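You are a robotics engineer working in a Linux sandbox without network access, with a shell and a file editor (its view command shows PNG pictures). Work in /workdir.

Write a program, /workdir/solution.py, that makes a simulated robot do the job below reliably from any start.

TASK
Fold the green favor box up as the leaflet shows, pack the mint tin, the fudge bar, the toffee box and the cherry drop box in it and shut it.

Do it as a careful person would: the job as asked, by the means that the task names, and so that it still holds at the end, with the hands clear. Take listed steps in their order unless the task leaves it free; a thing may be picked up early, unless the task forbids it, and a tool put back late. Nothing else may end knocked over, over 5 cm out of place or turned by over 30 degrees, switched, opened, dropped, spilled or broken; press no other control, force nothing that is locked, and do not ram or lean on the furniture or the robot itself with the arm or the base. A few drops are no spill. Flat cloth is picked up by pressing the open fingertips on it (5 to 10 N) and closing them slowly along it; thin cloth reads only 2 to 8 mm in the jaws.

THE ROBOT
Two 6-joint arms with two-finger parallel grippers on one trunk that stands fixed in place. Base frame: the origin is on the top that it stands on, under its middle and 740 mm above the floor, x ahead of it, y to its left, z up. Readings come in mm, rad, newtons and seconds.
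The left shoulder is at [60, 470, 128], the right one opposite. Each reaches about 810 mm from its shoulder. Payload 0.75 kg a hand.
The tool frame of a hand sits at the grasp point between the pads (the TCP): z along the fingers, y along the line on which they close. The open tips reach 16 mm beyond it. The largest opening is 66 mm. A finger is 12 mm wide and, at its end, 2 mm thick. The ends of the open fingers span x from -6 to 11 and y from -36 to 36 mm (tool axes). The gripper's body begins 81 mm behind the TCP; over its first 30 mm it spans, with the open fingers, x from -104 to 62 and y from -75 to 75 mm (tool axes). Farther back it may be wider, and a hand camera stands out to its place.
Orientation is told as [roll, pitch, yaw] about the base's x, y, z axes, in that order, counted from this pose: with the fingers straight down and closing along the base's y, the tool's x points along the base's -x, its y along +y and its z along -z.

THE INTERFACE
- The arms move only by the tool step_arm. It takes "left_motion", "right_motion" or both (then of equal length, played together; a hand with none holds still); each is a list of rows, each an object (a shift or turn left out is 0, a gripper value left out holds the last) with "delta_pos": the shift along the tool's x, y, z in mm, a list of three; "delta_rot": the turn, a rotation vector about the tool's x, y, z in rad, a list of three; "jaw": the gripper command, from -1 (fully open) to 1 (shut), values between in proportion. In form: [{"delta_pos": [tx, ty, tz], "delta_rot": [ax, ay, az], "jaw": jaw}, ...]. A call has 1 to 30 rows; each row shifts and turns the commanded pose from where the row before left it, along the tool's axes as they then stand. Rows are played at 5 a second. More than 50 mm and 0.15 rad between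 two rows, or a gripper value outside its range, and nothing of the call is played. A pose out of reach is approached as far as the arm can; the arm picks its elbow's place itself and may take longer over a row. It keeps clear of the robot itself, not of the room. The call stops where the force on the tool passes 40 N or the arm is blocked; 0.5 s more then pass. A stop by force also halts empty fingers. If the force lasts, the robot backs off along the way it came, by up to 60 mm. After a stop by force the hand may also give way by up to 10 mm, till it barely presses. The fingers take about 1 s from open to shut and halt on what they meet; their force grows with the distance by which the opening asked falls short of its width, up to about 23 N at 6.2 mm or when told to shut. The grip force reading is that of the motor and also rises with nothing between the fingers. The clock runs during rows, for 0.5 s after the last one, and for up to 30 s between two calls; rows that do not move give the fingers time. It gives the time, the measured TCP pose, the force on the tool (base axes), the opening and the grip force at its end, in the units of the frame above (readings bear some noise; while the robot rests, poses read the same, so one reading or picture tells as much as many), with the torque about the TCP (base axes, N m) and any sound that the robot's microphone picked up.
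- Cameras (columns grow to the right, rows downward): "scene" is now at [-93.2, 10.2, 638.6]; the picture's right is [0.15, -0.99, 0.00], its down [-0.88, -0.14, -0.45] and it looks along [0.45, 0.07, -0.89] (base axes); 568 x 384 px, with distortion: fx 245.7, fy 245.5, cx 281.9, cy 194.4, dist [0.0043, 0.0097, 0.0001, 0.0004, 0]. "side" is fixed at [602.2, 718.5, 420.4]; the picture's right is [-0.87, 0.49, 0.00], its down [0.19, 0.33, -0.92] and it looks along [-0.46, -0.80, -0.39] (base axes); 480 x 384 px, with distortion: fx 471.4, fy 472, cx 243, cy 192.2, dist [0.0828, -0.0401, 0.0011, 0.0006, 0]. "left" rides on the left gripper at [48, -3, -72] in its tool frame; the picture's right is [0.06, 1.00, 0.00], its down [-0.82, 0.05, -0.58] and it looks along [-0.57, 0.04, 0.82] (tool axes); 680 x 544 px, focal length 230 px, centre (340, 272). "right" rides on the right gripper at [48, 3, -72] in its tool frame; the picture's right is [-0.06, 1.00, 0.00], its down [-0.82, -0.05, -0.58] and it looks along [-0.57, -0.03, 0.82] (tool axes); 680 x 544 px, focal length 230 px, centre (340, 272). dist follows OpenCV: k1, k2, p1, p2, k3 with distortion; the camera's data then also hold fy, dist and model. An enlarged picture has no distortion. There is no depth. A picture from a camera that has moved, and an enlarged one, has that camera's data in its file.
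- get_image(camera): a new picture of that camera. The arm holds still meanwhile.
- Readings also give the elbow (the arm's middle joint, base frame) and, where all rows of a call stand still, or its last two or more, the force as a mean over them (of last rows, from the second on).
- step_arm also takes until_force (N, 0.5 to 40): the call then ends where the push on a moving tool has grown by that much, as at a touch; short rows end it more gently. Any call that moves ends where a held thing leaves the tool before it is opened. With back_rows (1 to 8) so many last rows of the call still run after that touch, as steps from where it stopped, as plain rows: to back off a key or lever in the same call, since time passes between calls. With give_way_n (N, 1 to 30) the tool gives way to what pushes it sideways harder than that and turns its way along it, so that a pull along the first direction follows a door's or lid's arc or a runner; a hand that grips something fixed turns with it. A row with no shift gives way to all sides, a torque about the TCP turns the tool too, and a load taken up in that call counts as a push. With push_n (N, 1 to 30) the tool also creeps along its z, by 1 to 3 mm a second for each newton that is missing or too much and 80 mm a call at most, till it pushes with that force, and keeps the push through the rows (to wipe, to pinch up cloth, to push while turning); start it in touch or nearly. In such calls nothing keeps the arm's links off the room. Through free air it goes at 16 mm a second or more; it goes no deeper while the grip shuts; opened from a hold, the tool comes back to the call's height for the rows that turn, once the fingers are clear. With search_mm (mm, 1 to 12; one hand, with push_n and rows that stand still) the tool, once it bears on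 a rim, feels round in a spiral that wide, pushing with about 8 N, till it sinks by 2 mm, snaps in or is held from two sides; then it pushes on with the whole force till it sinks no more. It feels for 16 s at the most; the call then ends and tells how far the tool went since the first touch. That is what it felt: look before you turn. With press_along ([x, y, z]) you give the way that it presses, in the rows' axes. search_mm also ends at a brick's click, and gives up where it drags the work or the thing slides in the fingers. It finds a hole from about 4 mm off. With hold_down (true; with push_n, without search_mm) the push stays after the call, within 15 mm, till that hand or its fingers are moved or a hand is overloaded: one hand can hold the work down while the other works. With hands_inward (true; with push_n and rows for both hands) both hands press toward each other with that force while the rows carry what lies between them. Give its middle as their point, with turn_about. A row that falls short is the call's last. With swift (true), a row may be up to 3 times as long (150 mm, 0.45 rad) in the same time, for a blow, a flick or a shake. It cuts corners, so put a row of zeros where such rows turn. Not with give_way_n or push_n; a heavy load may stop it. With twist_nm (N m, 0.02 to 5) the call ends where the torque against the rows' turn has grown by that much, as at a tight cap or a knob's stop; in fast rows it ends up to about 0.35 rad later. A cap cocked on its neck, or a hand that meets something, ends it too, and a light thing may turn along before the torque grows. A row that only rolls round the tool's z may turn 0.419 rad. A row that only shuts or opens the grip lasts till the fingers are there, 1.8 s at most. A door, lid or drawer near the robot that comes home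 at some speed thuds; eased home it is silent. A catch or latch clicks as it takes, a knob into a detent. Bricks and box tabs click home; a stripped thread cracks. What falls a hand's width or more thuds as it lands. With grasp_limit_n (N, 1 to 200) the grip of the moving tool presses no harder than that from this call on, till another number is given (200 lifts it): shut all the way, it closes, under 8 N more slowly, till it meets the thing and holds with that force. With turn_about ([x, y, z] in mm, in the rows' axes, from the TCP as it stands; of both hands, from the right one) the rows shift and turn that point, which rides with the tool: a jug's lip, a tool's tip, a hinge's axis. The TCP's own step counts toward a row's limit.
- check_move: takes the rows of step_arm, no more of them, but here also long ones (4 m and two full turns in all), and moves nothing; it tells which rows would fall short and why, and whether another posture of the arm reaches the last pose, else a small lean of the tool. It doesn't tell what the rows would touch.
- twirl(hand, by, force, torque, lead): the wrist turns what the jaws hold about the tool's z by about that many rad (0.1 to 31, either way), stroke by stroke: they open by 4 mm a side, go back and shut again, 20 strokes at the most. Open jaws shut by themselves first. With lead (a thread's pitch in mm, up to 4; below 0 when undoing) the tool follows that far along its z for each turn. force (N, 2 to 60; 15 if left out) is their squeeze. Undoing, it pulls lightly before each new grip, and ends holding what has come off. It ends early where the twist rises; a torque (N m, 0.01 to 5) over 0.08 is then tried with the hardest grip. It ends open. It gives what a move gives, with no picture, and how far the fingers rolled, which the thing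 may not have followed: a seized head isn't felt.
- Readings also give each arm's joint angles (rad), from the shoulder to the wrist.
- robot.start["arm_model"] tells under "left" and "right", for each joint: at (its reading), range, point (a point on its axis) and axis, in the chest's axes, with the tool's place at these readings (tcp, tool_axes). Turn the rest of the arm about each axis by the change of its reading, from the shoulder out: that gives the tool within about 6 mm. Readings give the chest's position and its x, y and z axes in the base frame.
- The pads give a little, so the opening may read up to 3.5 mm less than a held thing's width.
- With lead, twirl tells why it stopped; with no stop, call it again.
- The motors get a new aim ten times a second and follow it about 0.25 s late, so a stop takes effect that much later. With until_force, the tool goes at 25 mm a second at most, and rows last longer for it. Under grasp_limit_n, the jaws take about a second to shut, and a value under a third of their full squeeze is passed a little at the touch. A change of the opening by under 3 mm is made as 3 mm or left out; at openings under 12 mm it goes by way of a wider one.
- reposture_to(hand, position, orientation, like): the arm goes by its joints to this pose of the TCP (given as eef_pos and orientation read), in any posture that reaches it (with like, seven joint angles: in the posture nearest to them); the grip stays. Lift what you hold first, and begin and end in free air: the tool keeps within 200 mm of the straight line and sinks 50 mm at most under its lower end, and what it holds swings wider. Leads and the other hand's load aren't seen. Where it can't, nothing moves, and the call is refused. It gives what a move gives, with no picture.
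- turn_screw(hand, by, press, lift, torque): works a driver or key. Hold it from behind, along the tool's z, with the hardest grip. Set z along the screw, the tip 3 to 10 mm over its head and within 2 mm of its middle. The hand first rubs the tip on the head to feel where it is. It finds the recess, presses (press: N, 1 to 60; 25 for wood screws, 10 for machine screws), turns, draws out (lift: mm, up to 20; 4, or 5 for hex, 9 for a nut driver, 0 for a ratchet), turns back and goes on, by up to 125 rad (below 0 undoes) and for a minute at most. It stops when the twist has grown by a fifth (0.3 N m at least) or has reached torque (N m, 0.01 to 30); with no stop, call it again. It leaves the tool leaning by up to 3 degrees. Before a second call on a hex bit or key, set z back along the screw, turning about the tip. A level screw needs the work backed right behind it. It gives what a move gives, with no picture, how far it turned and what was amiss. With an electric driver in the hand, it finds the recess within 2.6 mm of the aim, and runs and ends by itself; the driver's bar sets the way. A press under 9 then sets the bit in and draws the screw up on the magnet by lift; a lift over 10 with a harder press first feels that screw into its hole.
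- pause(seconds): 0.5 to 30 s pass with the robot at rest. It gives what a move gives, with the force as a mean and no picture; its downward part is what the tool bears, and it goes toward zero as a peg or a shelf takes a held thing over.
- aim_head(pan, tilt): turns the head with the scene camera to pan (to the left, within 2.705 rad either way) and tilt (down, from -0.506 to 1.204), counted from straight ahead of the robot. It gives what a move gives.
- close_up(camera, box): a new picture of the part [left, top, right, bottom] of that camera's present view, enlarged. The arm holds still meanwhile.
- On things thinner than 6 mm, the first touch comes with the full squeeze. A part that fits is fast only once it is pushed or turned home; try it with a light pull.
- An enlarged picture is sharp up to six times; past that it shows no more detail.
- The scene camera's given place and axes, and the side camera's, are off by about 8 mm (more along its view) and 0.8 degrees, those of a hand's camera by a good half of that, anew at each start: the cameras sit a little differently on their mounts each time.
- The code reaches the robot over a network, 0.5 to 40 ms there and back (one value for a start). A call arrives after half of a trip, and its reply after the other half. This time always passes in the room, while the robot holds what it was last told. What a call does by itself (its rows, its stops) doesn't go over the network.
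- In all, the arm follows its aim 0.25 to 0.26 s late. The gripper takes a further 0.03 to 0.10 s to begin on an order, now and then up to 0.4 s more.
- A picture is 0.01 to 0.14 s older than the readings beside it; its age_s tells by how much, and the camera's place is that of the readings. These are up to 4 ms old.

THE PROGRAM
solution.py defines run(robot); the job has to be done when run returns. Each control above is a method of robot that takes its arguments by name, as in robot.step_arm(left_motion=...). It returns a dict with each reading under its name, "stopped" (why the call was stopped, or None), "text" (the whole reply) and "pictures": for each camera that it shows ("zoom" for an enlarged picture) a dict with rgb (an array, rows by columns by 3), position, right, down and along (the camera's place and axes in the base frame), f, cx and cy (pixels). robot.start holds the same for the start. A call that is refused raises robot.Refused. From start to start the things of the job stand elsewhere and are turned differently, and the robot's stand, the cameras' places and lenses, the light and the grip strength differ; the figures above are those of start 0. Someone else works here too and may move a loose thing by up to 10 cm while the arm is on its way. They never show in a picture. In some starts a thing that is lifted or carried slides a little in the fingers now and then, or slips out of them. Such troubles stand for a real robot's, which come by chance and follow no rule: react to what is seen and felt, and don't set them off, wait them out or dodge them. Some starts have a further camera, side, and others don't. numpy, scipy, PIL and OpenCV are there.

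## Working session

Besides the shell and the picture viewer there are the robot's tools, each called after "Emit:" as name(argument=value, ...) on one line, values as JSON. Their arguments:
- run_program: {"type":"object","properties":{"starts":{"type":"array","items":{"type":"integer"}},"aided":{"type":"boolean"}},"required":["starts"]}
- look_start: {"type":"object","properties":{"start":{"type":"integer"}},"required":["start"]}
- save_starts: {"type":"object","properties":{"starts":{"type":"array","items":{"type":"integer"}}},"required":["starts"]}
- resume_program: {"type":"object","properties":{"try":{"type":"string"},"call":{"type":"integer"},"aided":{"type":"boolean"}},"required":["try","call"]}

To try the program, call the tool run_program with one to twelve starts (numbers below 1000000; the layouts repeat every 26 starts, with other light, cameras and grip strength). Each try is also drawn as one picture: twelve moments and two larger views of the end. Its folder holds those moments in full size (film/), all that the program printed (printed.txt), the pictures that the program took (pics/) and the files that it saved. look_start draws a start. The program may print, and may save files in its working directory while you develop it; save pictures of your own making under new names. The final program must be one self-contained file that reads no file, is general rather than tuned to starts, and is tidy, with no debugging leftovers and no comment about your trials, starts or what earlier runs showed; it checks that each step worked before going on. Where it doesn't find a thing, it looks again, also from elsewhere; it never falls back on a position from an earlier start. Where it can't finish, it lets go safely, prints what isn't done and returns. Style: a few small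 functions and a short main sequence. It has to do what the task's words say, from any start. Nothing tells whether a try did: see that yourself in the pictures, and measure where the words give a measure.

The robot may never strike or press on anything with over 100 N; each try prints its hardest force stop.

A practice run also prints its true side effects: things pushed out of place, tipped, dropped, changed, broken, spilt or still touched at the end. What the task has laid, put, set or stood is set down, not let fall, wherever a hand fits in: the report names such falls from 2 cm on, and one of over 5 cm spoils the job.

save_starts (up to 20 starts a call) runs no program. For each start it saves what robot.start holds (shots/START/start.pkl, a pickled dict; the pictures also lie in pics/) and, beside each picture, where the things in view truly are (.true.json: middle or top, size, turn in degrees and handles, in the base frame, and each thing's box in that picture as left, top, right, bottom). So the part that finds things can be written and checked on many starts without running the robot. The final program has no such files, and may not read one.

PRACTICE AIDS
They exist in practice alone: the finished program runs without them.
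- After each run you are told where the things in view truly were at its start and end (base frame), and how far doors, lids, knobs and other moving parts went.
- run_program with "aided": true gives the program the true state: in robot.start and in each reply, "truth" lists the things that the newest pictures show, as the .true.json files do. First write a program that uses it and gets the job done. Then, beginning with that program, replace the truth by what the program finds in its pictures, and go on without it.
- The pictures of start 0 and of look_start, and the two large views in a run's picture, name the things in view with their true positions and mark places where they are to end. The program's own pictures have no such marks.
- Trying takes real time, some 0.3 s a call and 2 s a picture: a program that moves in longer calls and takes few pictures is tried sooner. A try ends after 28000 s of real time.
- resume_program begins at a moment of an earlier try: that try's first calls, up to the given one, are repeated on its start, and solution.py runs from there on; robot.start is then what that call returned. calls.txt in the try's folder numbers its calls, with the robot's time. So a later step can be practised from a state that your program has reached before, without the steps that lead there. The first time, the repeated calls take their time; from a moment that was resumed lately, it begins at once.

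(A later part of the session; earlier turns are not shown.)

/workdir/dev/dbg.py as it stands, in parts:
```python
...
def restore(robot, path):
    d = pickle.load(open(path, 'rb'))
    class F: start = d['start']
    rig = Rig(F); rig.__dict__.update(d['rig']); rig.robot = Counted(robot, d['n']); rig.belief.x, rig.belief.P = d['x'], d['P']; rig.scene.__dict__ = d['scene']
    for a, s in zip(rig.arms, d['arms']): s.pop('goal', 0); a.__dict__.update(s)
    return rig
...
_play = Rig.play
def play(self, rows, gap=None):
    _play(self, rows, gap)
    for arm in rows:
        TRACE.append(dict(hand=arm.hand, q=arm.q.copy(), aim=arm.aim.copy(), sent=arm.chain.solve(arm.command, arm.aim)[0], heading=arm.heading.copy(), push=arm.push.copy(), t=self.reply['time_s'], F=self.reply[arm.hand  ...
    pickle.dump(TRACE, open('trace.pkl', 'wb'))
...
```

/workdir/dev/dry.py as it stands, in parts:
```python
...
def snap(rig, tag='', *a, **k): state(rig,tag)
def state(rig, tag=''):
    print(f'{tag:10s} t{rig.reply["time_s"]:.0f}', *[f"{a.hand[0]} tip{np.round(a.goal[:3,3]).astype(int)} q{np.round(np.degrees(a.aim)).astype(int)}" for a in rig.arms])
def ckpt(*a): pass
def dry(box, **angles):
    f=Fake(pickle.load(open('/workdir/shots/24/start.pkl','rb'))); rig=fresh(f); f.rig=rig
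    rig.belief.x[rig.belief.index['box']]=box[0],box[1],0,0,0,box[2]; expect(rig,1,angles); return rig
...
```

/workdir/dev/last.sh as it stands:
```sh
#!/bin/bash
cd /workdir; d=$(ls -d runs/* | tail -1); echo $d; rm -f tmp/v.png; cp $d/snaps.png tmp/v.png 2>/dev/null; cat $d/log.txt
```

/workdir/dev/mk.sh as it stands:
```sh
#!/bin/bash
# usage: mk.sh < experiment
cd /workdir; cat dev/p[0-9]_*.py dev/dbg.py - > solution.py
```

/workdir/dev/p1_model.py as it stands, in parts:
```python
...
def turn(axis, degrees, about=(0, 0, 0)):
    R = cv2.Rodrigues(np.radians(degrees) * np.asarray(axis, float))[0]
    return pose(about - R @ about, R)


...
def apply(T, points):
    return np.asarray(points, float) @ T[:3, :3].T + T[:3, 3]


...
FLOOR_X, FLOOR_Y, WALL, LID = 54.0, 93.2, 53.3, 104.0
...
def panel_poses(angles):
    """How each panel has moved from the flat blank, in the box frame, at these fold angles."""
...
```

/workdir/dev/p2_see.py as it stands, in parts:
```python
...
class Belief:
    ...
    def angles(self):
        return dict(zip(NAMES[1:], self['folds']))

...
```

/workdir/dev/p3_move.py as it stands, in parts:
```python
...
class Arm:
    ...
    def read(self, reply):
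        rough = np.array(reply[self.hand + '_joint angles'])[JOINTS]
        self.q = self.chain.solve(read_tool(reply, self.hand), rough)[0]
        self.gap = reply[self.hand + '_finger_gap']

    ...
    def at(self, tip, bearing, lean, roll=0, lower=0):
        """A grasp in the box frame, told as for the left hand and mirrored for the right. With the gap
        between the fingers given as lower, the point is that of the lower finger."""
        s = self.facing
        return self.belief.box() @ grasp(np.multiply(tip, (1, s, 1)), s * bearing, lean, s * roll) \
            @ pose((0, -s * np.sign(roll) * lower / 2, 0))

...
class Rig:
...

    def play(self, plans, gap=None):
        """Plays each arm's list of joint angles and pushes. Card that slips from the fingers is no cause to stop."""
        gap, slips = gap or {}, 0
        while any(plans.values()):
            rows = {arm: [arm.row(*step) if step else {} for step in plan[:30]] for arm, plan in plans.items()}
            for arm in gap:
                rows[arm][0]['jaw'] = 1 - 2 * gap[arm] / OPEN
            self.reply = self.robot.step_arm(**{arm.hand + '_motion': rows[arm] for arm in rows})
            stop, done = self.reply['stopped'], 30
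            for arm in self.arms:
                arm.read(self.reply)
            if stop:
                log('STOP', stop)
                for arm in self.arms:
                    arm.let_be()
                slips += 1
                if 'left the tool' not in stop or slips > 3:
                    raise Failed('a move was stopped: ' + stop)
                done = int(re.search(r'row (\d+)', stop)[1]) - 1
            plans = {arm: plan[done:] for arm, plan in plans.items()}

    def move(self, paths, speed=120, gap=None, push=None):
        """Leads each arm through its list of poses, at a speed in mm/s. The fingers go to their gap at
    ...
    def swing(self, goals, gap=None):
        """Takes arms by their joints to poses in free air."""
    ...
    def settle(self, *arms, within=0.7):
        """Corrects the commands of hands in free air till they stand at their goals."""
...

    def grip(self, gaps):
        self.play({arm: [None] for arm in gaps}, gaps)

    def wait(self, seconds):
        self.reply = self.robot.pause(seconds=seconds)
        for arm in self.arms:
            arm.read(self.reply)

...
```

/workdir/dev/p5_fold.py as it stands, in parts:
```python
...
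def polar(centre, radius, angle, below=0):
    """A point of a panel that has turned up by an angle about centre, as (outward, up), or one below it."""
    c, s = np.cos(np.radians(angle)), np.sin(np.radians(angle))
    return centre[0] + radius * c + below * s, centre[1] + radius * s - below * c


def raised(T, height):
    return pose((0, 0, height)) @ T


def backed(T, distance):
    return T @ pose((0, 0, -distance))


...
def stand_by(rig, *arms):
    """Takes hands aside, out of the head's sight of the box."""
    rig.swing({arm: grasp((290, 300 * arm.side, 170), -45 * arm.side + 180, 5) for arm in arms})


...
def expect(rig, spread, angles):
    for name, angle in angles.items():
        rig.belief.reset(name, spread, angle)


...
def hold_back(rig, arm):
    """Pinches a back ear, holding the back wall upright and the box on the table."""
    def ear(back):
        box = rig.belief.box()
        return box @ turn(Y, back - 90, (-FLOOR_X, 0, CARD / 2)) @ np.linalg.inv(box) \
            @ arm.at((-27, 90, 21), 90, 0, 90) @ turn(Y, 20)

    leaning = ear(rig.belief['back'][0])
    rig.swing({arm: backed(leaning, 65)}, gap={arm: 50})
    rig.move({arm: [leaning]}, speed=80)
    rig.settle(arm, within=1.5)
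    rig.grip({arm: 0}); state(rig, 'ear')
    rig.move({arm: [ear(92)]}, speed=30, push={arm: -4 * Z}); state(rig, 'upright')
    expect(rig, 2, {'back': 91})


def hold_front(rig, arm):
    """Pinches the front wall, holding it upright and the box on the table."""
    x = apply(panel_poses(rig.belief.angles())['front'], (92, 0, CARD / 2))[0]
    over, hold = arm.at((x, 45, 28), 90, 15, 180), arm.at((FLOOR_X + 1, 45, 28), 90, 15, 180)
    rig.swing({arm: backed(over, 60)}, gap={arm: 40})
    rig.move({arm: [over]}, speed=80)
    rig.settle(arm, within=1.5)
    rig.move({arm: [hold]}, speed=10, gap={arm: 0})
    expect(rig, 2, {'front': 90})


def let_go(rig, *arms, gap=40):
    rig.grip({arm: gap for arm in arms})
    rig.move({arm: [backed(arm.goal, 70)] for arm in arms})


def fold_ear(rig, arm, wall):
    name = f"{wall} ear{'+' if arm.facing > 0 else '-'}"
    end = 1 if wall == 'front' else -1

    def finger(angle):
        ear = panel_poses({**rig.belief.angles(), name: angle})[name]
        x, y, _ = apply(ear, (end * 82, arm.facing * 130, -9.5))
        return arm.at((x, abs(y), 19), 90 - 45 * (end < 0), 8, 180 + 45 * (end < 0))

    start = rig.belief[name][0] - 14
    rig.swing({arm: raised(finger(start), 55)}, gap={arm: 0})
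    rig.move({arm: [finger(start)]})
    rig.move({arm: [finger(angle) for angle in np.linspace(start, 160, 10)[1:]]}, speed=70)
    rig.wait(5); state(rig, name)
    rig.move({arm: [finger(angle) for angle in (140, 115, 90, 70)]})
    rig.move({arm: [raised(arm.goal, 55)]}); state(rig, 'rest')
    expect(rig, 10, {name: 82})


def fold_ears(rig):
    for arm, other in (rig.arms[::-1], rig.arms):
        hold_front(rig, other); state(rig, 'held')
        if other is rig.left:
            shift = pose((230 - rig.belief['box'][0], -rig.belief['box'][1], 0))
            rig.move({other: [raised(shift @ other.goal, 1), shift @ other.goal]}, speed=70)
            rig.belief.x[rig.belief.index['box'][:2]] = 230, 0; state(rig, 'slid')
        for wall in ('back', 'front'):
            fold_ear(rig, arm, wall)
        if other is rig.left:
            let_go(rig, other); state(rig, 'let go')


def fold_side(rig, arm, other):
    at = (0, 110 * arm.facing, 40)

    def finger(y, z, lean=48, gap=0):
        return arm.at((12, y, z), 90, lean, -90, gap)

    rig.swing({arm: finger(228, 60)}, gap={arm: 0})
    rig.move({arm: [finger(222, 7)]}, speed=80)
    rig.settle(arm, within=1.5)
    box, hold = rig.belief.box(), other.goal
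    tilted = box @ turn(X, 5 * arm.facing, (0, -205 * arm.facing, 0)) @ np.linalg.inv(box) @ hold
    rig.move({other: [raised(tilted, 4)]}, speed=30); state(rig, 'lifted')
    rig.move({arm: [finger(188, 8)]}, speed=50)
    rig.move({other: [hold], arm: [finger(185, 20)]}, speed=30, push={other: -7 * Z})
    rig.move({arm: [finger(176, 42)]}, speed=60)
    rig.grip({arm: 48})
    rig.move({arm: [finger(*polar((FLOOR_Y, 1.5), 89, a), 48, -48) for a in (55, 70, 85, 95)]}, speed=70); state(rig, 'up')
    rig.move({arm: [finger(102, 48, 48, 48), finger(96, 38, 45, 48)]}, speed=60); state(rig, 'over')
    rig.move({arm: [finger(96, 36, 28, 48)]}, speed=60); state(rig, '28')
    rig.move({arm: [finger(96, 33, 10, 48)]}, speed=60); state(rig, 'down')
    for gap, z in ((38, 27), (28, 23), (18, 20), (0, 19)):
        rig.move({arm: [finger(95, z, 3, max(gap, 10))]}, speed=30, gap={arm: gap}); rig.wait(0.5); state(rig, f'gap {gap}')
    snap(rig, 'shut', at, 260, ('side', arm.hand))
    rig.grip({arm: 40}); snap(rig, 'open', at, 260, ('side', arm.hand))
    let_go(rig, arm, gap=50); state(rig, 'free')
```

```bash
cd /workdir; python - <<'EOF'
s=open('dev/p5_fold.py').read()
a=s.index("def fold_ear(rig"); b=s.index("def fold_ears")
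s=s[:a]+'''def fold_ear(rig, arm, wall):
    """Sweeps an ear inward, far enough that it springs back to square."""
    name = f"{wall} ear{'+' if arm.facing > 0 else '-'}"
    end = 1 if wall == 'front' else -1

    def finger(angle):
        ear = panel_poses({**rig.belief.angles(), name: angle})[name]
        x, y, _ = apply(ear, (end * 76, arm.facing * 129, -7))
        if wall == 'front':
            return arm.at((x, abs(y), 18), 105, 20, 165)
        bearing, lean = (np.interp(angle, (55, 90, 125, 160), v) for v in ((90, 90, 55, 35), (40, 24, 15, 18)))
        return arm.at((x, abs(y), 18), bearing, lean, 290 - bearing)

    start = rig.belief[name][0] - 18
    rig.swing({arm: raised(backed(finger(start), 45), 30)}, gap={arm: 0})
    rig.move({arm: [backed(finger(start), 45), finger(start)]})
    rig.move({arm: [finger(angle) for angle in np.linspace(start, 158, 10)[1:]]}, speed=70)
    rig.wait(5); state(rig, name)
    rig.move({arm: [finger(angle) for angle in (140, 115, 90, 70)]})
    rig.move({arm: [backed(arm.goal, 30), raised(backed(arm.goal, 30), 40)]}); state(rig, 'rest')
    expect(rig, 10, {name: 88})


'''+s[b:]
s=s.replace("arm.at((x, 45, 28), 90, 15, 180), arm.at((FLOOR_X + 1, 45, 28), 90, 15, 180)","arm.at((x, 48, 28), 90, 15, 180), arm.at((FLOOR_X + 1, 48, 28), 90, 15, 180)")
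open('dev/p5_fold.py','w').write(s)
EOF
cat > tmp/e.py <<'EOF'
def experiment(robot):
    rig = restore(robot, '/workdir/runs/028_start24/ck_back.pkl'); L, R = rig.arms
    fold_ears(rig); ckpt(rig, 'ears')
    hold_back(rig, L); let_go(rig, R); stand_by(rig, R); snap(rig, 'held', (0, 0, 30), 350); ckpt(rig, 'held')
    fold_side(rig, R, L); let_go(rig, L); stand_by(rig, L, R); snap(rig, 'end', (0, 0, 30), 350); ckpt(rig, 'side')
EOF
dev/mk.sh < tmp/e.py; python dev/dry.py <<'EOF' | head -12
rig=dry((263,2,-181), front=88, back=78, **{'front ear+':-14,'front ear-':-14}); L,R=rig.arms
stand_by(rig,L,R); fold_ears(rig); hold_back(rig, L)
EOF
```

```text
held       t10 l tip[209  51  28] q[ 67  16 107   9  43 151] r tip[ 290 -300  170] q[ 36 -16 115   1  76  -9]
slid       t11 l tip[176  49  28] q[ 72  14 110   7  42 156] r tip[ 290 -300  170] q[ 36 -16 115   1  76  -9]
back ear+  t25 l tip[176  49  28] q[ 72  14 110   7  42 156] r tip[266 -58  18] q[ 68  19 105 -14  41 148]
rest       t29 l tip[176  49  28] q[ 72  14 110   7  42 156] r tip[ 253 -128   83] q[ 49  -3 127  38  35  93]
front ear+ t39 l tip[176  49  28] q[ 72  14 110   7  42 156] r tip[198 -56  18] q[ 65  15 113  20  38 142]
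rest       t42 l tip[176  49  28] q[ 72  14 110   7  42 156] r tip[ 210 -121   86] q[ 58  -1 119  19  49 139]
let go     t44 l tip[176  67  96] q[ 71   5 108   6  53 157] r tip[ 210 -121   86] q[ 58  -1 119  19  49 139]
held       t47 l tip[176  67  96] q[ 71   5 108   6  53 157] r tip[174 -47  28] q[ 73  14 110   6  42 159]
back ear-  t59 l tip[268  56  18] q[ 67  19 105 -13  41 145] r tip[174 -47  28] q[ 73  14 110   6  42 159]
rest       t62 l tip[258 127  83] q[ 48  -2 126  38  37  89] r tip[174 -47  28] q[ 73  14 110   6  42 159]
front ear- t73 l tip[199  58  18] q[ 65  15 112  21  39 139] r tip[174 -47  28] q[ 73  14 110   6  42 159]
rest       t75 l tip[215 122  86] q[ 57   0 118  19  50 135] r tip[174 -47  28] q[ 73  14 110   6  42 159]
```

Emit:
resume_program(try="028_start24", call=19, aided=true)

```text
start 24: the program ran to its end; ended at 27 s after 1 calls; force stops 0; side effects: none; picture: runs/029_start24/film.png
truly, at the start (base frame, mm): green favor box middle [223.0, -11.0, 2.0], turned 93.0 degrees; mint tin middle [26.0, -306.0, 9.0], turned 116.0 degrees; green favor box inside top [219.0, -11.0, 3.0], turned 93.0 degrees; fudge bar middle [167.0, -274.0, 9.0], turned -66.0 degrees; toffee box middle [62.0, 231.0, 9.0], turned -8.0 degrees; cherry drop box middle [72.0, 339.0, 9.0], turned 111.0 degrees; green favor box left front ear middle [308.0, -120.0, 2.0], turned to -0.0 degrees (shut 90.0, open 0.0); green favor box right front ear middle [296.0, 107.0, 2.0], turned to -0.0 degrees (shut 90.0, open 0.0); green favor box left outer wall middle [230.0, -131.0, 2.0], turned to -0.0 degrees (shut 90.0, open 0.0); green favor box left wall top middle [231.0, -161.0, 2.0], turned to 0.0 degrees (shut 90.0, open 0.0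); green favor box left inner wall middle [233.0, -190.0, 2.0], turned to 0.0 degrees (shut 90.0, open 0.0); green favor box right outer wall middle [216.0, 109.0, 2.0], turned to -0.0 degrees (shut 90.0, open 0.0); green favor box right wall top middle [215.0, 139.0, 2.0], turned to 0.0 degrees (shut 90.0, open 0.0); green favor box front wall middle [303.0, -7.0, 2.0], turned to 0.0 degrees (shut 90.0, open 0.0); green favor box right inner wall middle [213.0, 168.0, 2.0], turned to 0.0 degrees (shut 90.0, open 0.0); green favor box left back ear middle [150.0, -129.0, 2.0], turned to 0.0 degrees (shut 90.0, open 0.0)
truly, at the end (base frame, mm): green favor box middle [223.0, -11.0, 2.0], turned 93.0 degrees; mint tin middle [26.0, -306.0, 9.0], turned 116.0 degrees; green favor box inside top [219.0, -11.0, 3.0], turned 93.0 degrees; fudge bar middle [167.0, -274.0, 9.0], turned -66.0 degrees; toffee box middle [62.0, 231.0, 9.0], turned -8.0 degrees; cherry drop box middle [72.0, 339.0, 9.0], turned 111.0 degrees; green favor box lid middle [64.0, -20.0, 2.0], turned to -0.0 degrees (shut 90.0, open 0.0); green favor box right lid wing middle [57.0, 81.0, 2.0], turned to 0.0 degrees (shut 90.0, open 0.0); green favor box tuck flap middle [-11.0, -24.0, 2.0], turned to -0.0 degrees (shut 90.0, open 0.0); green favor box left outer wall middle [230.0, -131.0, 2.0], turned to -0.0 degrees (shut 90.0, open 0.0); green favor box back wall middle [142.0, -15.0, 2.0], turned to -0.0 degrees (shut 90.0, open 0.0); green favor box left wall top middle [231.0, -161.0, 2.0], turned to 0.0 degrees (shut 90.0, open 0.0); green favor box left inner wall middle [233.0, -190.0, 2.0], turned to 0.0 degrees (shut 90.0, open 0.0); green favor box right back ear middle [138.0, 98.0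, 2.0], turned to 0.0 degrees (shut 90.0, open 0.0); green favor box left front ear middle [308.0, -120.0, 2.0], turned to -0.0 degrees (shut 90.0, open 0.0); green favor box left back ear middle [150.0, -129.0, 2.0], turned to 0.0 degrees (shut 90.0, open 0.0)
truly, parts that move: green favor box left front ear turns from 90 (shut) to 0 (open) degrees: -0 at the start, -0 to -0 on the way, -0 at the end; green favor box right front ear turns from 90 (shut) to 0 (open) degrees: -0 at the start, -0 to -0 on the way, -0 at the end; green favor box left outer wall turns from 90 (shut) to 0 (open) degrees: -0 at the start, -0 to -0 on the way, -0 at the end; green favor box left wall top turns from 90 (shut) to 0 (open) degrees: 0 at the start, 0 to 0 on the way, 0 at the end; green favor box left inner wall turns from 90 (shut) to 0 (open) degrees: 0 at the start, 0 to 0 on the way, 0 at the end; green favor box right outer wall turns from 90 (shut) to 0 (open) degrees: -0 at the start, -0 to -0 on the way, -0 at the end; green favor box right wall top turns from 90 (shut) to 0 (open) degrees: 0 at the start, 0 to 0 on the way, 0 at the end; green favor box front wall turns from 90 (shut) to 0 (open) degrees: 0 at the start, 0 to 0 on the way, 0 at the end
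```

Emit:
resume_program(try="028_start24", call=76, aided=true)

```text
start 24: the program ran to its end; ended at 299 s after 82 calls; force stops 0; side effects: none; picture: runs/030_start24/film.png
truly, at the start (base frame, mm): green favor box middle [223.0, -11.0, 2.0], turned 93.0 degrees; mint tin middle [26.0, -306.0, 9.0], turned 116.0 degrees; green favor box inside top [219.0, -11.0, 3.0], turned 93.0 degrees; fudge bar middle [167.0, -274.0, 9.0], turned -66.0 degrees; toffee box middle [62.0, 231.0, 9.0], turned -8.0 degrees; cherry drop box middle [72.0, 339.0, 9.0], turned 111.0 degrees; green favor box left front ear middle [308.0, -120.0, 2.0], turned to -0.0 degrees (shut 90.0, open 0.0); green favor box right front ear middle [296.0, 107.0, 2.0], turned to -0.0 degrees (shut 90.0, open 0.0); green favor box left outer wall middle [230.0, -131.0, 2.0], turned to -0.0 degrees (shut 90.0, open 0.0); green favor box left wall top middle [231.0, -161.0, 2.0], turned to 0.0 degrees (shut 90.0, open 0.0); green favor box left inner wall middle [233.0, -190.0, 2.0], turned to 0.0 degrees (shut 90.0, open 0.0); green favor box right outer wall middle [216.0, 109.0, 2.0], turned to -0.0 degrees (shut 90.0, open 0.0); green favor box right wall top middle [215.0, 139.0, 2.0], turned to 0.0 degrees (shut 90.0, open 0.0); green favor box front wall middle [303.0, -7.0, 2.0], turned to 0.0 degrees (shut 90.0, open 0.0); green favor box right inner wall middle [213.0, 168.0, 2.0], turned to 0.0 degrees (shut 90.0, open 0.0); green favor box left back ear middle [150.0, -129.0, 2.0], turned to 0.0 degrees (shut 90.0, open 0.0)
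truly, at the end (base frame, mm): green favor box middle [210.0, 6.0, 2.0], turned -98.0 degrees; mint tin middle [26.0, -306.0, 9.0], turned 116.0 degrees; green favor box inside top [214.0, 5.0, 3.0], turned -98.0 degrees; fudge bar middle [166.0, -270.0, 9.0], turned -65.0 degrees; toffee box middle [63.0, 251.0, 9.0], turned 23.0 degrees; cherry drop box middle [72.0, 339.0, 9.0], turned 111.0 degrees; green favor box right lid wing middle [300.0, -110.0, 87.0], turned to -1.3 degrees (shut 90.0, open 0.0); green favor box left inner wall middle [236.0, 183.0, 3.0], turned to 0.3 degrees (shut 90.0, open 0.0); green favor box left lid wing middle [330.0, 90.0, 87.0], turned to 0.1 degrees (shut 90.0, open 0.0); green favor box left wall top middle [232.0, 154.0, 2.0], turned to 0.6 degrees (shut 90.0, open 0.0); green favor box right wall top middle [191.0, -118.0, 46.0], turned to 56.8 degrees (shut 90.0, open 0.0); green favor box right inner wall middle [194.0, -97.0, 65.0], turned to 34.7 degrees (shut 90.0, open 0.0); green favor box left outer wall middle [227.0, 124.0, 2.0], turned to 0.8 degrees (shut 90.0, open 0.0); green favor box left back ear middle [259.0, 90.0, 31.0], turned to 89.1 degrees (shut 90.0, open 0.0); green favor box right back ear middle [232.0, -90.0, 31.0], turned to 86.1 degrees (shut 90.0, open 0.0); green favor box right outer wall middle [193.0, -103.0, 22.0], turned to 51.2 degrees (shut 90.0, open 0.0)
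truly, parts that move: green favor box left front ear turns from 90 (shut) to 0 (open) degrees: -0 at the start, -14.2 to 157.1 on the way, 91.2 at the end; green favor box right front ear turns from 90 (shut) to 0 (open) degrees: -0 at the start, -14.2 to 158.7 on the way, 88.7 at the end; green favor box left outer wall turns from 90 (shut) to 0 (open) degrees: -0 at the start, -0 to 1.5 on the way, 0.8 at the end; green favor box left wall top turns from 90 (shut) to 0 (open) degrees: 0 at the start, 0 to 0.6 on the way, 0.6 at the end; green favor box left inner wall turns from 90 (shut) to 0 (open) degrees: 0 at the start, 0 to 0.4 on the way, 0.3 at the end; green favor box right outer wall turns from 90 (shut) to 0 (open) degrees: -0 at the start, -0 to 90.5 on the way, 51.2 at the end; green favor box right wall top turns from 90 (shut) to 0 (open) degrees: 0 at the start, 0 to 99.4 on the way, 56.8 at the end; green favor box front wall turns from 90 (shut) to 0 (open) degrees: 0 at the start, 0 to 90.2 on the way, 88.3 at the end
```

```bash
cd /workdir; dev/last.sh | cut -c1-250
```

```text
runs/030_start24
held     L 54,-46,30 e-1,2,2 F-4,6,1 g2 | box=262,4,2,-182,0 mint =26,-306,9,116 fudge=167,-274,9,-66 toffe=63,251,9,23 cherr=72,339,9,111 front=89 front ear-=-14 back=77 front ear+=-14 lid=-34
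slid     L 52,-47,30 e-3,1,2 F4,-1,9 g2 | box=231,4,2,-181,0
back ear+ L 52,-47,30 e-3,1,2 F3,0,8 g2 R -37,56,20 e0,-1,2 F-2,-4,1 g0 | back ear+=148 back=74
rest     L 53,-47,30 e-2,1,2 F3,1,7 g2 R -26,127,82 e-1,-1,-2 F0,2,-4 g0 | back ear+=86
front ear+ L 53,-47,30 e-2,1,2 F2,1,6 g2 R 29,54,18 e-2,-3,0 F-1,-3,1 g0 | front ear+=158
rest     L 53,-47,30 e-2,1,2 F3,0,7 g2 R 14,122,85 e-3,0,-1 F-1,0,-4 g0 | front ear+=93
let go   L 52,-66,96 e-3,0,1 F0,1,-4 g40 R 14,121,87 e-4,0,0 F0,1,-3 g0 |
held     L 52,-66,100 e-3,1,4 F1,-2,-3 g40 R 57,46,28 e2,-2,0 F2,5,0 g2 | box=226,3,2,-182,0
back ear- L -36,-56,19 e1,1,1 F-2,5,1 g0 R 58,46,29 e3,-2,1 F2,2,1 g2 | back ear-=153
rest     L -24,-126,83 e1,1,0 F1,0,-4 g0 R 58,46,29 e3,-2,1 F1,1,1 g2 | back ear-=89
front ear- L 32,-54,20 e0,3,2 F-1,4,1 g0 R 58,46,30 e3,-2,2 F0,0,-1 g2 | front ear-=156
rest     L 19,-123,87 e1,-2,0 F0,-2,-5 g0 R 58,46,30 e3,-2,2 F1,2,-1 g2 | front ear-=91
CKPT ears call 114 t 236.2
ear      L -33,-89,26 e-1,1,-1 F-4,3,1 g2 R 58,46,31 e3,-2,3 F1,1,-2 g2 | box=225,2,3,-182,2
upright  L -26,-91,20 e1,-1,0 F2,-8,2 g2 R 58,46,31 e3,-2,3 F1,2,0 g2 |
held     L -25,-92,20 e1,-2,0 F2,-4,1 g2 | box=225,3,2,-180,0 back=87
CKPT held call 125 t 260.3
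lifted   L -26,-94,32 e0,-2,-2 F2,-7,-2 g2 R 11,221,7 e-1,-1,0 F0,-2,-6 g0 | box=228,4,17,-179,6 back ear-=87 outer-=2 back=83
up       L -28,-94,20 e-2,-4,0 F0,8,8 g2 R 10,101,73 e-2,-1,0 F-4,-6,1 g48 | box=227,7,2,-181,0 fudge=166,-270,9,-65 back ear-=91 inner+=6 top+=7 outer+=89 back ear+=89
over     L -27,-93,20 e-1,-3,0 F-1,6,8 g2 R 10,77,59 e-2,-2,4 F-1,-6,4 g48 | box=211,18,2,-192,0 back ear-=101 top+=34 inner+=13 outer+=90
28       L -27,-93,20 e-1,-3,0 F-1,7,8 g2 R 10,74,50 e-2,-1,2 F-1,-7,2 g48 | top+=69 inner+=12
down     L -27,-93,20 e-1,-2,0 F0,6,8 g2 R 10,71,40 e-2,-1,3 F-3,-7,3 g48 | top+=99
gap 38   L -27,-92,20 e0,-2,0 F-1,6,9 g2 R 11,72,32 e-1,-4,4 F-1,-5,3 g38 | inner+=37
gap 28   L -26,-90,20 e0,0,0 F-2,4,8 g2 R 12,78,27 e0,-3,3 F2,10,2 g28 | box=210,14,1,-191,0 back ear-=100 inner+=58 front ear+=90
gap 18   L -23,-88,20 e3,2,0 F-2,-1,5 g2 R 10,81,27 e-2,-5,7 F4,14,4 g20 | box=209,9,1,-190,0 back ear-=97 inner+=62 outer+=89
gap 0    L -22,-86,20 e5,4,0 F-3,-3,5 g2 R 10,83,27 e-2,-7,8 F6,15,2 g19 | box=208,6,1,-189,0 back ear-=95 top+=96 inner+=65
shut     L -22,-86,20 e5,4,0 F-3,-3,5 g2 R 10,83,27 e-2,-7,8 F6,15,2 g19 |
open     L -22,-86,20 e5,4,0 F-3,-1,6 g2 R 10,88,26 e-2,-2,6 F3,6,1 g40 | inner+=56
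free     L -22,-86,20 e5,4,0 F-2,0,7 g2 R 12,95,86 e0,1,-3 F-1,0,-4 g50 | box=210,6,2,-189,0 inner+=35 top+=57 back ear+=86 outer+=51
end      | back ear-=89
CKPT side call 158 t 298.5
```

View /workdir/tmp/v.png

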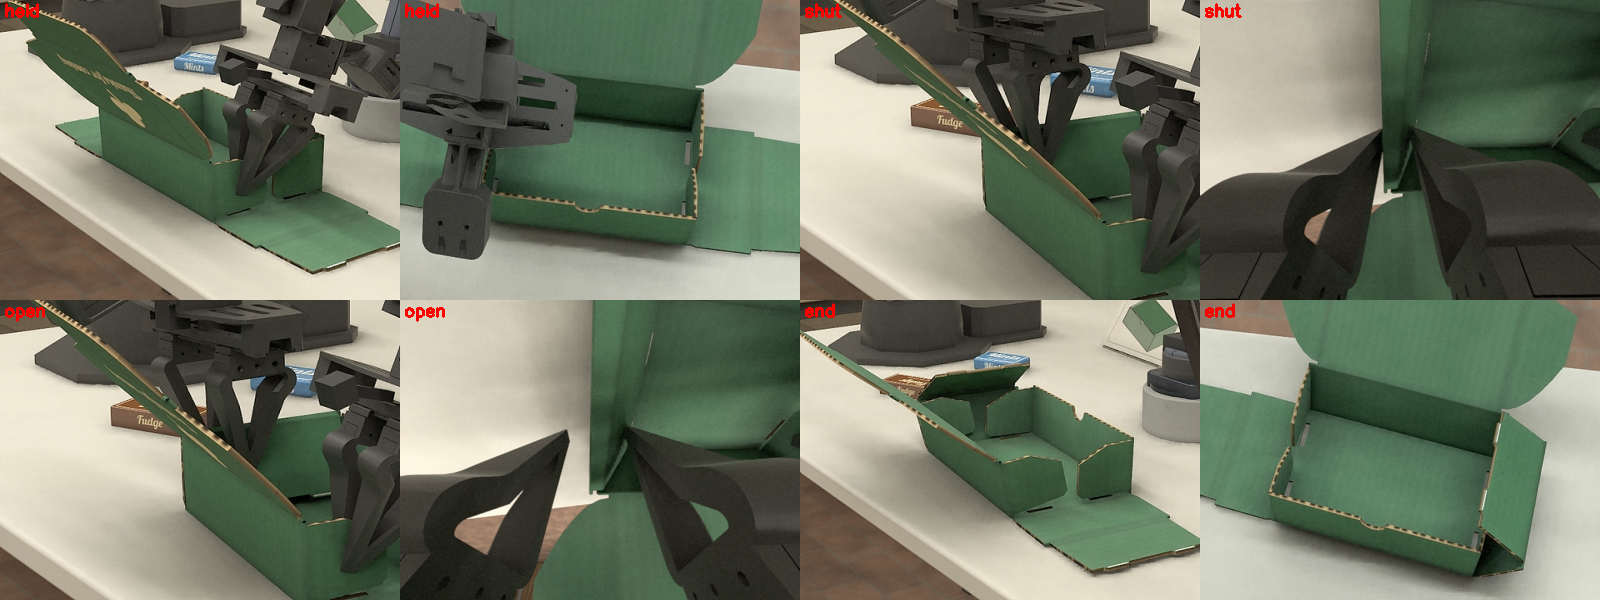

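```bash
cd /workdir; python - <<'EOF'
s=open('dev/p3_move.py').read()
s=s.replace("def play(self, plans, gap=None):","def play(self, plans, gap=None, **options):").replace("rows[arm] for arm in rows})","rows[arm] for arm in rows}, **options)")
s=s.replace("""    def grip(self, gaps):
        self.play({arm: [None] for arm in gaps}, gaps)""","""    def grip(self, gaps, force=200):
        self.play({arm: [None] for arm in gaps}, gaps, grasp_limit_n=force)""")
open('dev/p3_move.py','w').write(s)
s=open('dev/dbg.py').read()
s=s.replace("def play(self, rows, gap=None):\n    _play(self, rows, gap)","def play(self, rows, gap=None, **o):\n    _play(self, rows, gap, **o)")
open('dev/dbg.py','w').write(s)
s=open('dev/p5_fold.py').read()
a=s.index("def fold_side")
s=s[:a]+'''def astride(arm, y, z, lean=48, gap=0):
    return arm.at((12, y, z), 90, lean, -90, gap)


def roll_side(rig, arm, other):
    """Raises an outer wall and rolls its inner wall over the ears. The other hand holds the box, and tilts
    it to let a finger under the card."""
    rig.swing({arm: astride(arm, 228, 60)}, gap={arm: 0})
    rig.move({arm: [astride(arm, 222, 7)]}, speed=80)
    rig.settle(arm, within=1.5)
    box, hold = rig.belief.box(), other.goal
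    tilted = box @ turn(X, 5 * arm.facing, (0, -205 * arm.facing, 0)) @ np.linalg.inv(box) @ hold
    rig.move({other: [raised(tilted, 4)]}, speed=30); state(rig, 'lifted')
    rig.move({arm: [astride(arm, 188, 8)]}, speed=50)
    rig.move({other: [hold], arm: [astride(arm, 185, 20)]}, speed=30, push={other: -4 * Z})
    rig.move({arm: [astride(arm, 176, 42)]}, speed=60)
    rig.grip({arm: 48})
    rig.move({arm: [astride(arm, *polar((FLOOR_Y, 1.5), 89, a), 48, -48) for a in (55, 70, 85, 95)]}, speed=70); state(rig, 'up')
    rig.move({arm: [astride(arm, y, z, lean, 48) for y, z, lean in ((103, 48, 48), (98, 38, 45), (97, 36, 28), (97, 33, 10))]},
             speed=60); state(rig, 'down')
    for gap, z in ((38, 28), (30, 25)):
        rig.move({arm: [astride(arm, 97, z, 5, gap)]}, speed=30, gap={arm: gap}); state(rig, f'gap {gap}')


def lock_side(rig, arm, lean=0):
    at = (0, 110 * arm.facing, 40)
    for gap in (22, 15, 8):
        rig.move({arm: [astride(arm, 96 - 0.6 * min(0, lean), 25, lean, gap)]}, speed=30, gap={arm: gap}); rig.wait(0.5); state(rig, f'gap {gap}')
    rig.grip({arm: 0}, 4); snap(rig, 'light', at, 260, (arm.hand,))
    rig.move({arm: [astride(arm, 95, 20, 0, 10)]}, speed=15, push={arm: -12 * Z}); state(rig, 'dragged')
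    rig.move({arm: [arm.goal]})
    rig.grip({arm: 0}); state(rig, 'hard')
    rig.grip({arm: 40}); snap(rig, 'open', at, 260, ('side', arm.hand))
'''
s=s.replace("rig.move({arm: [ear(92)]}, speed=30, push={arm: -4 * Z})","rig.move({arm: [ear(94)]}, speed=30, push={arm: -4 * Z})")
open('dev/p5_fold.py','w').write(s)
EOF
cat > tmp/e.py <<'EOF'
def experiment(robot):
    rig = restore(robot, '/workdir/runs/030_start24/ck_ears.pkl'); L, R = rig.arms
    expect(rig, 2, {'back': 74}); rig.belief.x[rig.belief.index['box']] = 228, 0, 0, 0, 0, -182
    roll_side(rig, L, R); let_go(rig, R); state(rig, 'let go'); hold_back(rig, R); ckpt(rig, 'astride')
    lock_side(rig, L); let_go(rig, L, R, gap=50); stand_by(rig, L, R); snap(rig, 'end', (0, 0, 30), 350); ckpt(rig, 'side')
EOF
dev/mk.sh < tmp/e.py
```

```text
(no output)
```

Emit:
resume_program(try="030_start24", call=114, aided=true)

```text
start 24: the program ran to its end; ended at 301 s after 43 calls; force stops 0; side effects: favour box left side is still touched; favour box left inner is still touched; favour box front is still touched; picture: runs/031_start24/film.png
truly, at the start (base frame, mm): green favor box middle [223.0, -11.0, 2.0], turned 93.0 degrees; mint tin middle [26.0, -306.0, 9.0], turned 116.0 degrees; green favor box inside top [219.0, -11.0, 3.0], turned 93.0 degrees; fudge bar middle [167.0, -274.0, 9.0], turned -66.0 degrees; toffee box middle [62.0, 231.0, 9.0], turned -8.0 degrees; cherry drop box middle [72.0, 339.0, 9.0], turned 111.0 degrees; green favor box left front ear middle [308.0, -120.0, 2.0], turned to -0.0 degrees (shut 90.0, open 0.0); green favor box right front ear middle [296.0, 107.0, 2.0], turned to -0.0 degrees (shut 90.0, open 0.0); green favor box left outer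 wall middle [230.0, -131.0, 2.0], turned to -0.0 degrees (shut 90.0, open 0.0); green favor box left wall top middle [231.0, -161.0, 2.0], turned to 0.0 degrees (shut 90.0, open 0.0); green favor box left inner wall middle [233.0, -190.0, 2.0], turned to 0.0 degrees (shut 90.0, open 0.0); green favor box right outer wall middle [216.0, 109.0, 2.0], turned to -0.0 degrees (shut 90.0, open 0.0); green favor box right wall top middle [215.0, 139.0, 2.0], turned to 0.0 degrees (shut 90.0, open 0.0); green favor box front wall middle [303.0, -7.0, 2.0], turned to 0.0 degrees (shut 90.0, open 0.0); green favor box right inner wall middle [213.0, 168.0, 2.0], turned to 0.0 degrees (shut 90.0, open 0.0); green favor box left back ear middle [150.0, -129.0, 2.0], turned to 0.0 degrees (shut 90.0, open 0.0)
truly, at the end (base frame, mm): green favor box middle [216.0, 282.0, 120.0], turned -146.0 degrees; mint tin middle [26.0, -306.0, 9.0], turned 116.0 degrees; green favor box inside top [218.0, 279.0, 117.0], turned -146.0 degrees; fudge bar middle [167.0, -274.0, 9.0], turned -66.0 degrees; toffee box middle [63.0, 251.0, 9.0], turned 23.0 degrees; cherry drop box middle [72.0, 339.0, 9.0], turned 111.0 degrees; green favor box left front ear middle [285.0, 325.0, 176.0], turned to 88.6 degrees (shut 90.0, open 0.0); green favor box left inner wall middle [299.0, 290.0, 162.0], turned to 95.1 degrees (shut 90.0, open 0.0); green favor box left wall top middle [322.0, 300.0, 170.0], turned to 28.5 degrees (shut 90.0, open 0.0); green favor box left outer wall middle [306.0, 318.0, 152.0], turned to 76.3 degrees (shut 90.0, open 0.0); green favor box left back ear middle [314.0, 300.0, 125.0], turned to 87.4 degrees (shut 90.0, open 0.0); green favor box front wall middle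 [201.0, 284.0, 179.0], turned to 87.4 degrees (shut 90.0, open 0.0); green favor box back wall middle [251.0, 240.0, 90.0], turned to 85.4 degrees (shut 90.0, open 0.0); green favor box left lid wing middle [374.0, 233.0, 117.0], turned to 0.1 degrees (shut 90.0, open 0.0); green favor box lid middle [292.0, 178.0, 99.0], turned to -34.5 degrees (shut 90.0, open 0.0); green favor box right front ear middle [139.0, 226.0, 144.0], turned to 92.3 degrees (shut 90.0, open 0.0)
truly, parts that move: green favor box left front ear turns from 90 (shut) to 0 (open) degrees: -0 at the start, -14.2 to 157.1 on the way, 88.6 at the end; green favor box right front ear turns from 90 (shut) to 0 (open) degrees: -0 at the start, -14.2 to 158.7 on the way, 92.3 at the end; green favor box left outer wall turns from 90 (shut) to 0 (open) degrees: -0 at the start, -0 to 90.6 on the way, 76.3 at the end; green favor box left wall top turns from 90 (shut) to 0 (open) degrees: 0 at the start, 0 to 60.3 on the way, 28.5 at the end; green favor box left inner wall turns from 90 (shut) to 0 (open) degrees: 0 at the start, 0 to 123.9 on the way, 95.1 at the end; green favor box right outer wall turns from 90 (shut) to 0 (open) degrees: -0 at the start, -0 to 3.4 on the way, 2.1 at the end; green favor box right wall top turns from 90 (shut) to 0 (open) degrees: 0 at the start, 0 to 0.7 on the way, 0.7 at the end; green favor box front wall turns from 90 (shut) to 0 (open) degrees: 0 at the start, 0 to 90.2 on the way, 87.4 at the end
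```

```bash
cd /workdir; dev/last.sh | cut -c1-250
```

```text
runs/031_start24
lifted   L 11,-221,8 e-1,1,1 F0,0,-5 g0 R 53,51,41 e-1,0,-4 F2,7,-2 g2 | box=228,0,14,-182,6 mint =26,-306,9,116 fudge=167,-274,9,-66 toffe=63,251,9,23 cherr=72,339,9,111 front ear+=93 front=85 outer+=3 back ear+=86 back=74
up       L 13,-101,73 e1,0,1 F-2,6,0 g48 R 52,50,28 e-1,3,0 F-2,-8,10 g2 | box=229,-2,2,-182,0 inner-=6 top-=7 front=90 outer-=89 front ear-=91 back ear-=89 outer+=1
down     L 12,-72,42 e0,1,5 F-2,6,3 g48 R 52,50,28 e-1,3,0 F-1,-9,10 g2 | top-=59 inner-=52 outer-=91 back ear-=99
gap 38   L 12,-76,35 e0,3,6 F-2,4,3 g38 R 52,50,28 e-1,2,0 F0,-8,9 g2 | top-=54 inner-=78 outer-=88 back ear-=91
gap 30   L 12,-79,32 e0,3,6 F3,-12,2 g30 R 52,49,28 e-1,1,0 F-1,-3,7 g2 | box=229,0,2,-182,0 top-=48 inner-=95 back ear-=89
let go   L 12,-81,32 e0,1,5 F1,-7,1 g29 R 50,65,93 e-4,-1,-3 F-1,-1,-4 g40 | box=229,3,2,-182,0 front=88
ear      L 11,-84,32 e-1,-2,5 F1,-4,-1 g29 R -33,90,28 e1,0,0 F0,3,0 g2 | back ear+=88 inner-=97
upright  L 11,-84,32 e-1,-2,5 F1,-4,-1 g29 R -26,89,20 e-1,-1,1 F0,1,9 g2 | inner-=95 outer-=86 front ear-=90
CKPT astride call 137 t 277.9
gap 22   L 11,-85,29 e-1,0,4 F-2,10,2 g22 R -26,89,20 e-1,-1,1 F0,2,13 g2 | inner-=112 top-=44 outer-=89
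STOP stopped in row 1 (left hand): the held thing left the tool; the commanded pose is now the measured one
gap 15   L 12,-88,25 e0,0,0 F0,0,3 g16 R -27,89,20 e0,0,0 F1,1,0 g2 | inner-=120 top-=49
gap 8    L 13,-92,25 e1,0,0 F4,-9,-2 g9 R -25,88,20 e2,-1,0 F0,2,0 g2 | box=229,5,2,-183,0 inner-=122 outer-=90 top-=56
light    L 14,-92,25 e2,0,0 F2,-9,-1 g10 R -25,88,20 e2,-1,0 F0,2,0 g2 | top-=57
dragged  L 14,-92,16 e2,-2,-4 F1,1,8 g10 R -25,88,20 e1,-1,0 F0,1,-1 g2 | inner-=120 top-=59
hard     L 15,-92,14 e3,-2,-6 F2,-1,3 g8 R -25,88,20 e1,-1,0 F0,0,1 g2 |
open     L 15,-91,14 e3,-1,-6 F0,-1,1 g40 R -25,88,20 e1,-1,0 F-1,1,0 g2 | outer-=89 inner-=109 top-=50
end      | box=216,282,120,-236,56 inner-=95 top-=28 outer-=76 back=85 lid=-34
CKPT side call 157 t 300.5
```

View /workdir/tmp/v.png

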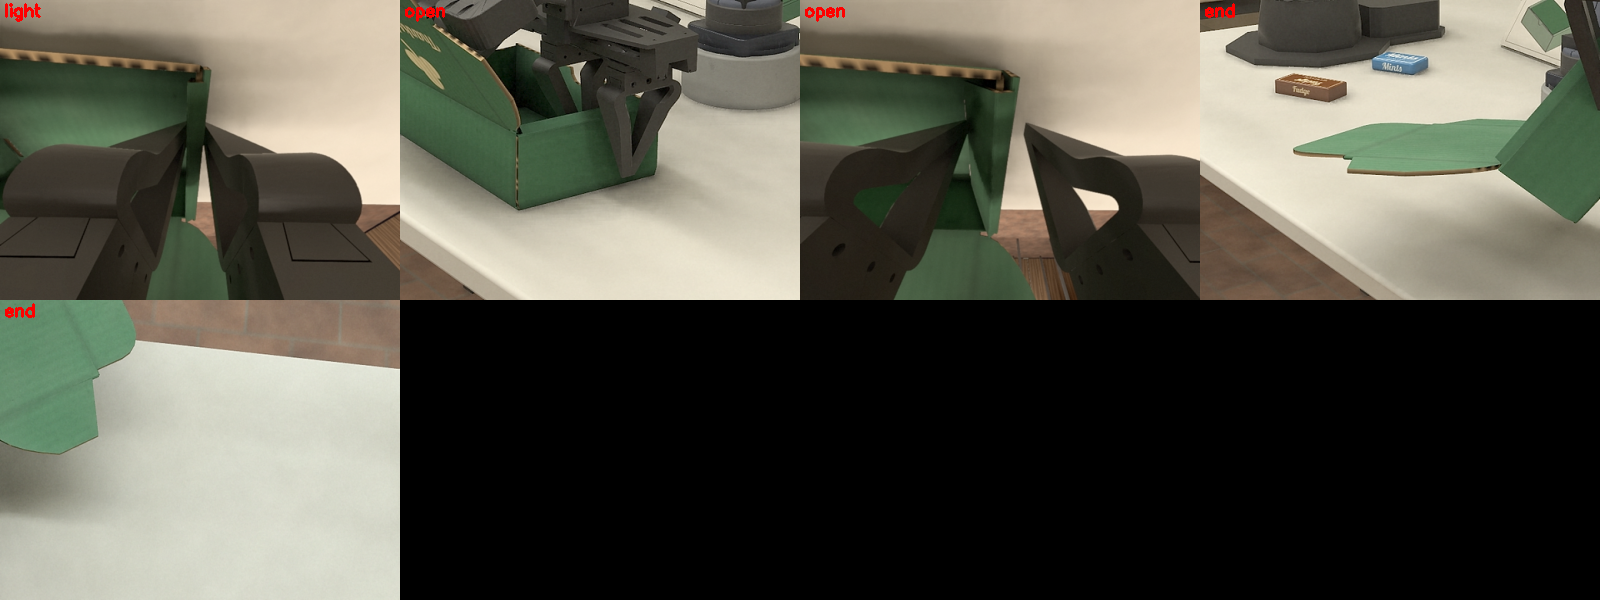

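```bash
cd /workdir; python - <<'EOF'
s=open('dev/p5_fold.py').read()
a=s.index("    for gap, z in ((38, 28), (30, 25)):")
s=s[:a]+'''

def lock_side(rig, arm):
    at = (0, 110 * arm.facing, 40)
    for gap, z in ((42, 18), (38, 8), (28, 8), (22, 9), (16, 10), (11, 11)):
        rig.move({arm: [astride(arm, 96, z, 1, gap)]}, speed=40, gap={arm: gap}); rig.wait(0.5); state(rig, f'gap {gap}')
    rig.grip({arm: 0}, 3); snap(rig, 'light', at, 260, (arm.hand,))
    rig.move({arm: [astride(arm, 95, 6, 0, 10)]}, speed=15, push={arm: -4 * Z}); state(rig, 'dragged')
    rig.move({arm: [arm.goal]})
    rig.grip({arm: 0}); state(rig, 'hard')
    rig.grip({arm: 40}); snap(rig, 'open', at, 260, ('side', arm.hand))
'''
open('dev/p5_fold.py','w').write(s)
EOF
cat > tmp/e.py <<'EOF'
def experiment(robot):
    rig = restore(robot, '/workdir/runs/030_start24/ck_held.pkl'); L, R = rig.arms
    rig.belief.x[rig.belief.index['box']] = 228, 1, 0, 0, 0, -180
    box = rig.belief.box()
    rig.move({L: [box @ turn(Y, 8, (-54, 0, 1.5)) @ np.linalg.inv(box) @ L.goal]}, speed=30, push={L: -6 * Z}); state(rig, 'more')
    roll_side(rig, R, L); ckpt(rig, 'astride')
    lock_side(rig, R); ckpt(rig, 'side')
EOF
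dev/mk.sh < tmp/e.py
```

```text
(no output)
```

Emit:
resume_program(try="030_start24", call=125, aided=true)

```text
start 24: the program ran to its end; ended at 298 s after 33 calls; force stops 0; side effects: favour box left back ear is still touched; favour box right inner is still touched; picture: runs/032_start24/film.png
truly, at the start (base frame, mm): green favor box middle [223.0, -11.0, 2.0], turned 93.0 degrees; mint tin middle [26.0, -306.0, 9.0], turned 116.0 degrees; green favor box inside top [219.0, -11.0, 3.0], turned 93.0 degrees; fudge bar middle [167.0, -274.0, 9.0], turned -66.0 degrees; toffee box middle [62.0, 231.0, 9.0], turned -8.0 degrees; cherry drop box middle [72.0, 339.0, 9.0], turned 111.0 degrees; green favor box left front ear middle [308.0, -120.0, 2.0], turned to -0.0 degrees (shut 90.0, open 0.0); green favor box right front ear middle [296.0, 107.0, 2.0], turned to -0.0 degrees (shut 90.0, open 0.0); green favor box left outer wall middle [230.0, -131.0, 2.0], turned to -0.0 degrees (shut 90.0, open 0.0); green favor box left wall top middle [231.0, -161.0, 2.0], turned to 0.0 degrees (shut 90.0, open 0.0); green favor box left inner wall middle [233.0, -190.0, 2.0], turned to 0.0 degrees (shut 90.0, open 0.0); green favor box right outer wall middle [216.0, 109.0, 2.0], turned to -0.0 degrees (shut 90.0, open 0.0); green favor box right wall top middle [215.0, 139.0, 2.0], turned to 0.0 degrees (shut 90.0, open 0.0); green favor box front wall middle [303.0, -7.0, 2.0], turned to 0.0 degrees (shut 90.0, open 0.0); green favor box right inner wall middle [213.0, 168.0, 2.0], turned to 0.0 degrees (shut 90.0, open 0.0); green favor box left back ear middle [150.0, -129.0, 2.0], turned to 0.0 degrees (shut 90.0, open 0.0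)
truly, at the end (base frame, mm): green favor box middle [228.0, 1.0, 2.0], turned -89.0 degrees; mint tin middle [26.0, -306.0, 9.0], turned 116.0 degrees; green favor box inside top [232.0, 1.0, 3.0], turned -89.0 degrees; fudge bar middle [167.0, -274.0, 9.0], turned -66.0 degrees; toffee box middle [63.0, 251.0, 9.0], turned 23.0 degrees; cherry drop box middle [72.0, 339.0, 9.0], turned 111.0 degrees; green favor box left back ear middle [257.0, 93.0, 27.0], turned to 87.6 degrees (shut 90.0, open 0.0); green favor box right outer wall middle [229.0, -93.0, 29.0], turned to 88.5 degrees (shut 90.0, open 0.0); green favor box right inner wall middle [229.0, -79.0, 34.0], turned to 103.9 degrees (shut 90.0, open 0.0); green favor box right front ear middle [198.0, -89.0, 28.0], turned to 89.7 degrees (shut 90.0, open 0.0); green favor box right wall top middle [229.0, -90.0, 57.0], turned to 57.4 degrees (shut 90.0, open 0.0); green favor box right back ear middle [259.0, -88.0, 27.0], turned to 89.4 degrees (shut 90.0, open 0.0); green favor box left outer wall middle [227.0, 121.0, 2.0], turned to 1.0 degrees (shut 90.0, open 0.0); green favor box left front ear middle [196.0, 90.0, 28.0], turned to 91.2 degrees (shut 90.0, open 0.0); green favor box left wall top middle [226.0, 151.0, 3.0], turned to 0.7 degrees (shut 90.0, open 0.0); green favor box left inner wall middle [226.0, 180.0, 4.0], turned to 0.5 degrees (shut 90.0, open 0.0)
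truly, parts that move: green favor box left front ear turns from 90 (shut) to 0 (open) degrees: -0 at the start, -0 to 91.3 on the way, 91.2 at the end; green favor box right front ear turns from 90 (shut) to 0 (open) degrees: -0 at the start, -0 to 92.6 on the way, 89.7 at the end; green favor box left outer wall turns from 90 (shut) to 0 (open) degrees: -0 at the start, -0 to 2.2 on the way, 1 at the end; green favor box left wall top turns from 90 (shut) to 0 (open) degrees: 0 at the start, 0 to 0.8 on the way, 0.7 at the end; green favor box left inner wall turns from 90 (shut) to 0 (open) degrees: 0 at the start, 0 to 0.5 on the way, 0.5 at the end; green favor box right outer wall turns from 90 (shut) to 0 (open) degrees: -0 at the start, -0 to 90.4 on the way, 88.5 at the end; green favor box right wall top turns from 90 (shut) to 0 (open) degrees: 0 at the start, 0 to 69.5 on the way, 57.4 at the end; green favor box front wall turns from 90 (shut) to 0 (open) degrees: 0 at the start, 0 to 89.3 on the way, 88.2 at the end
```

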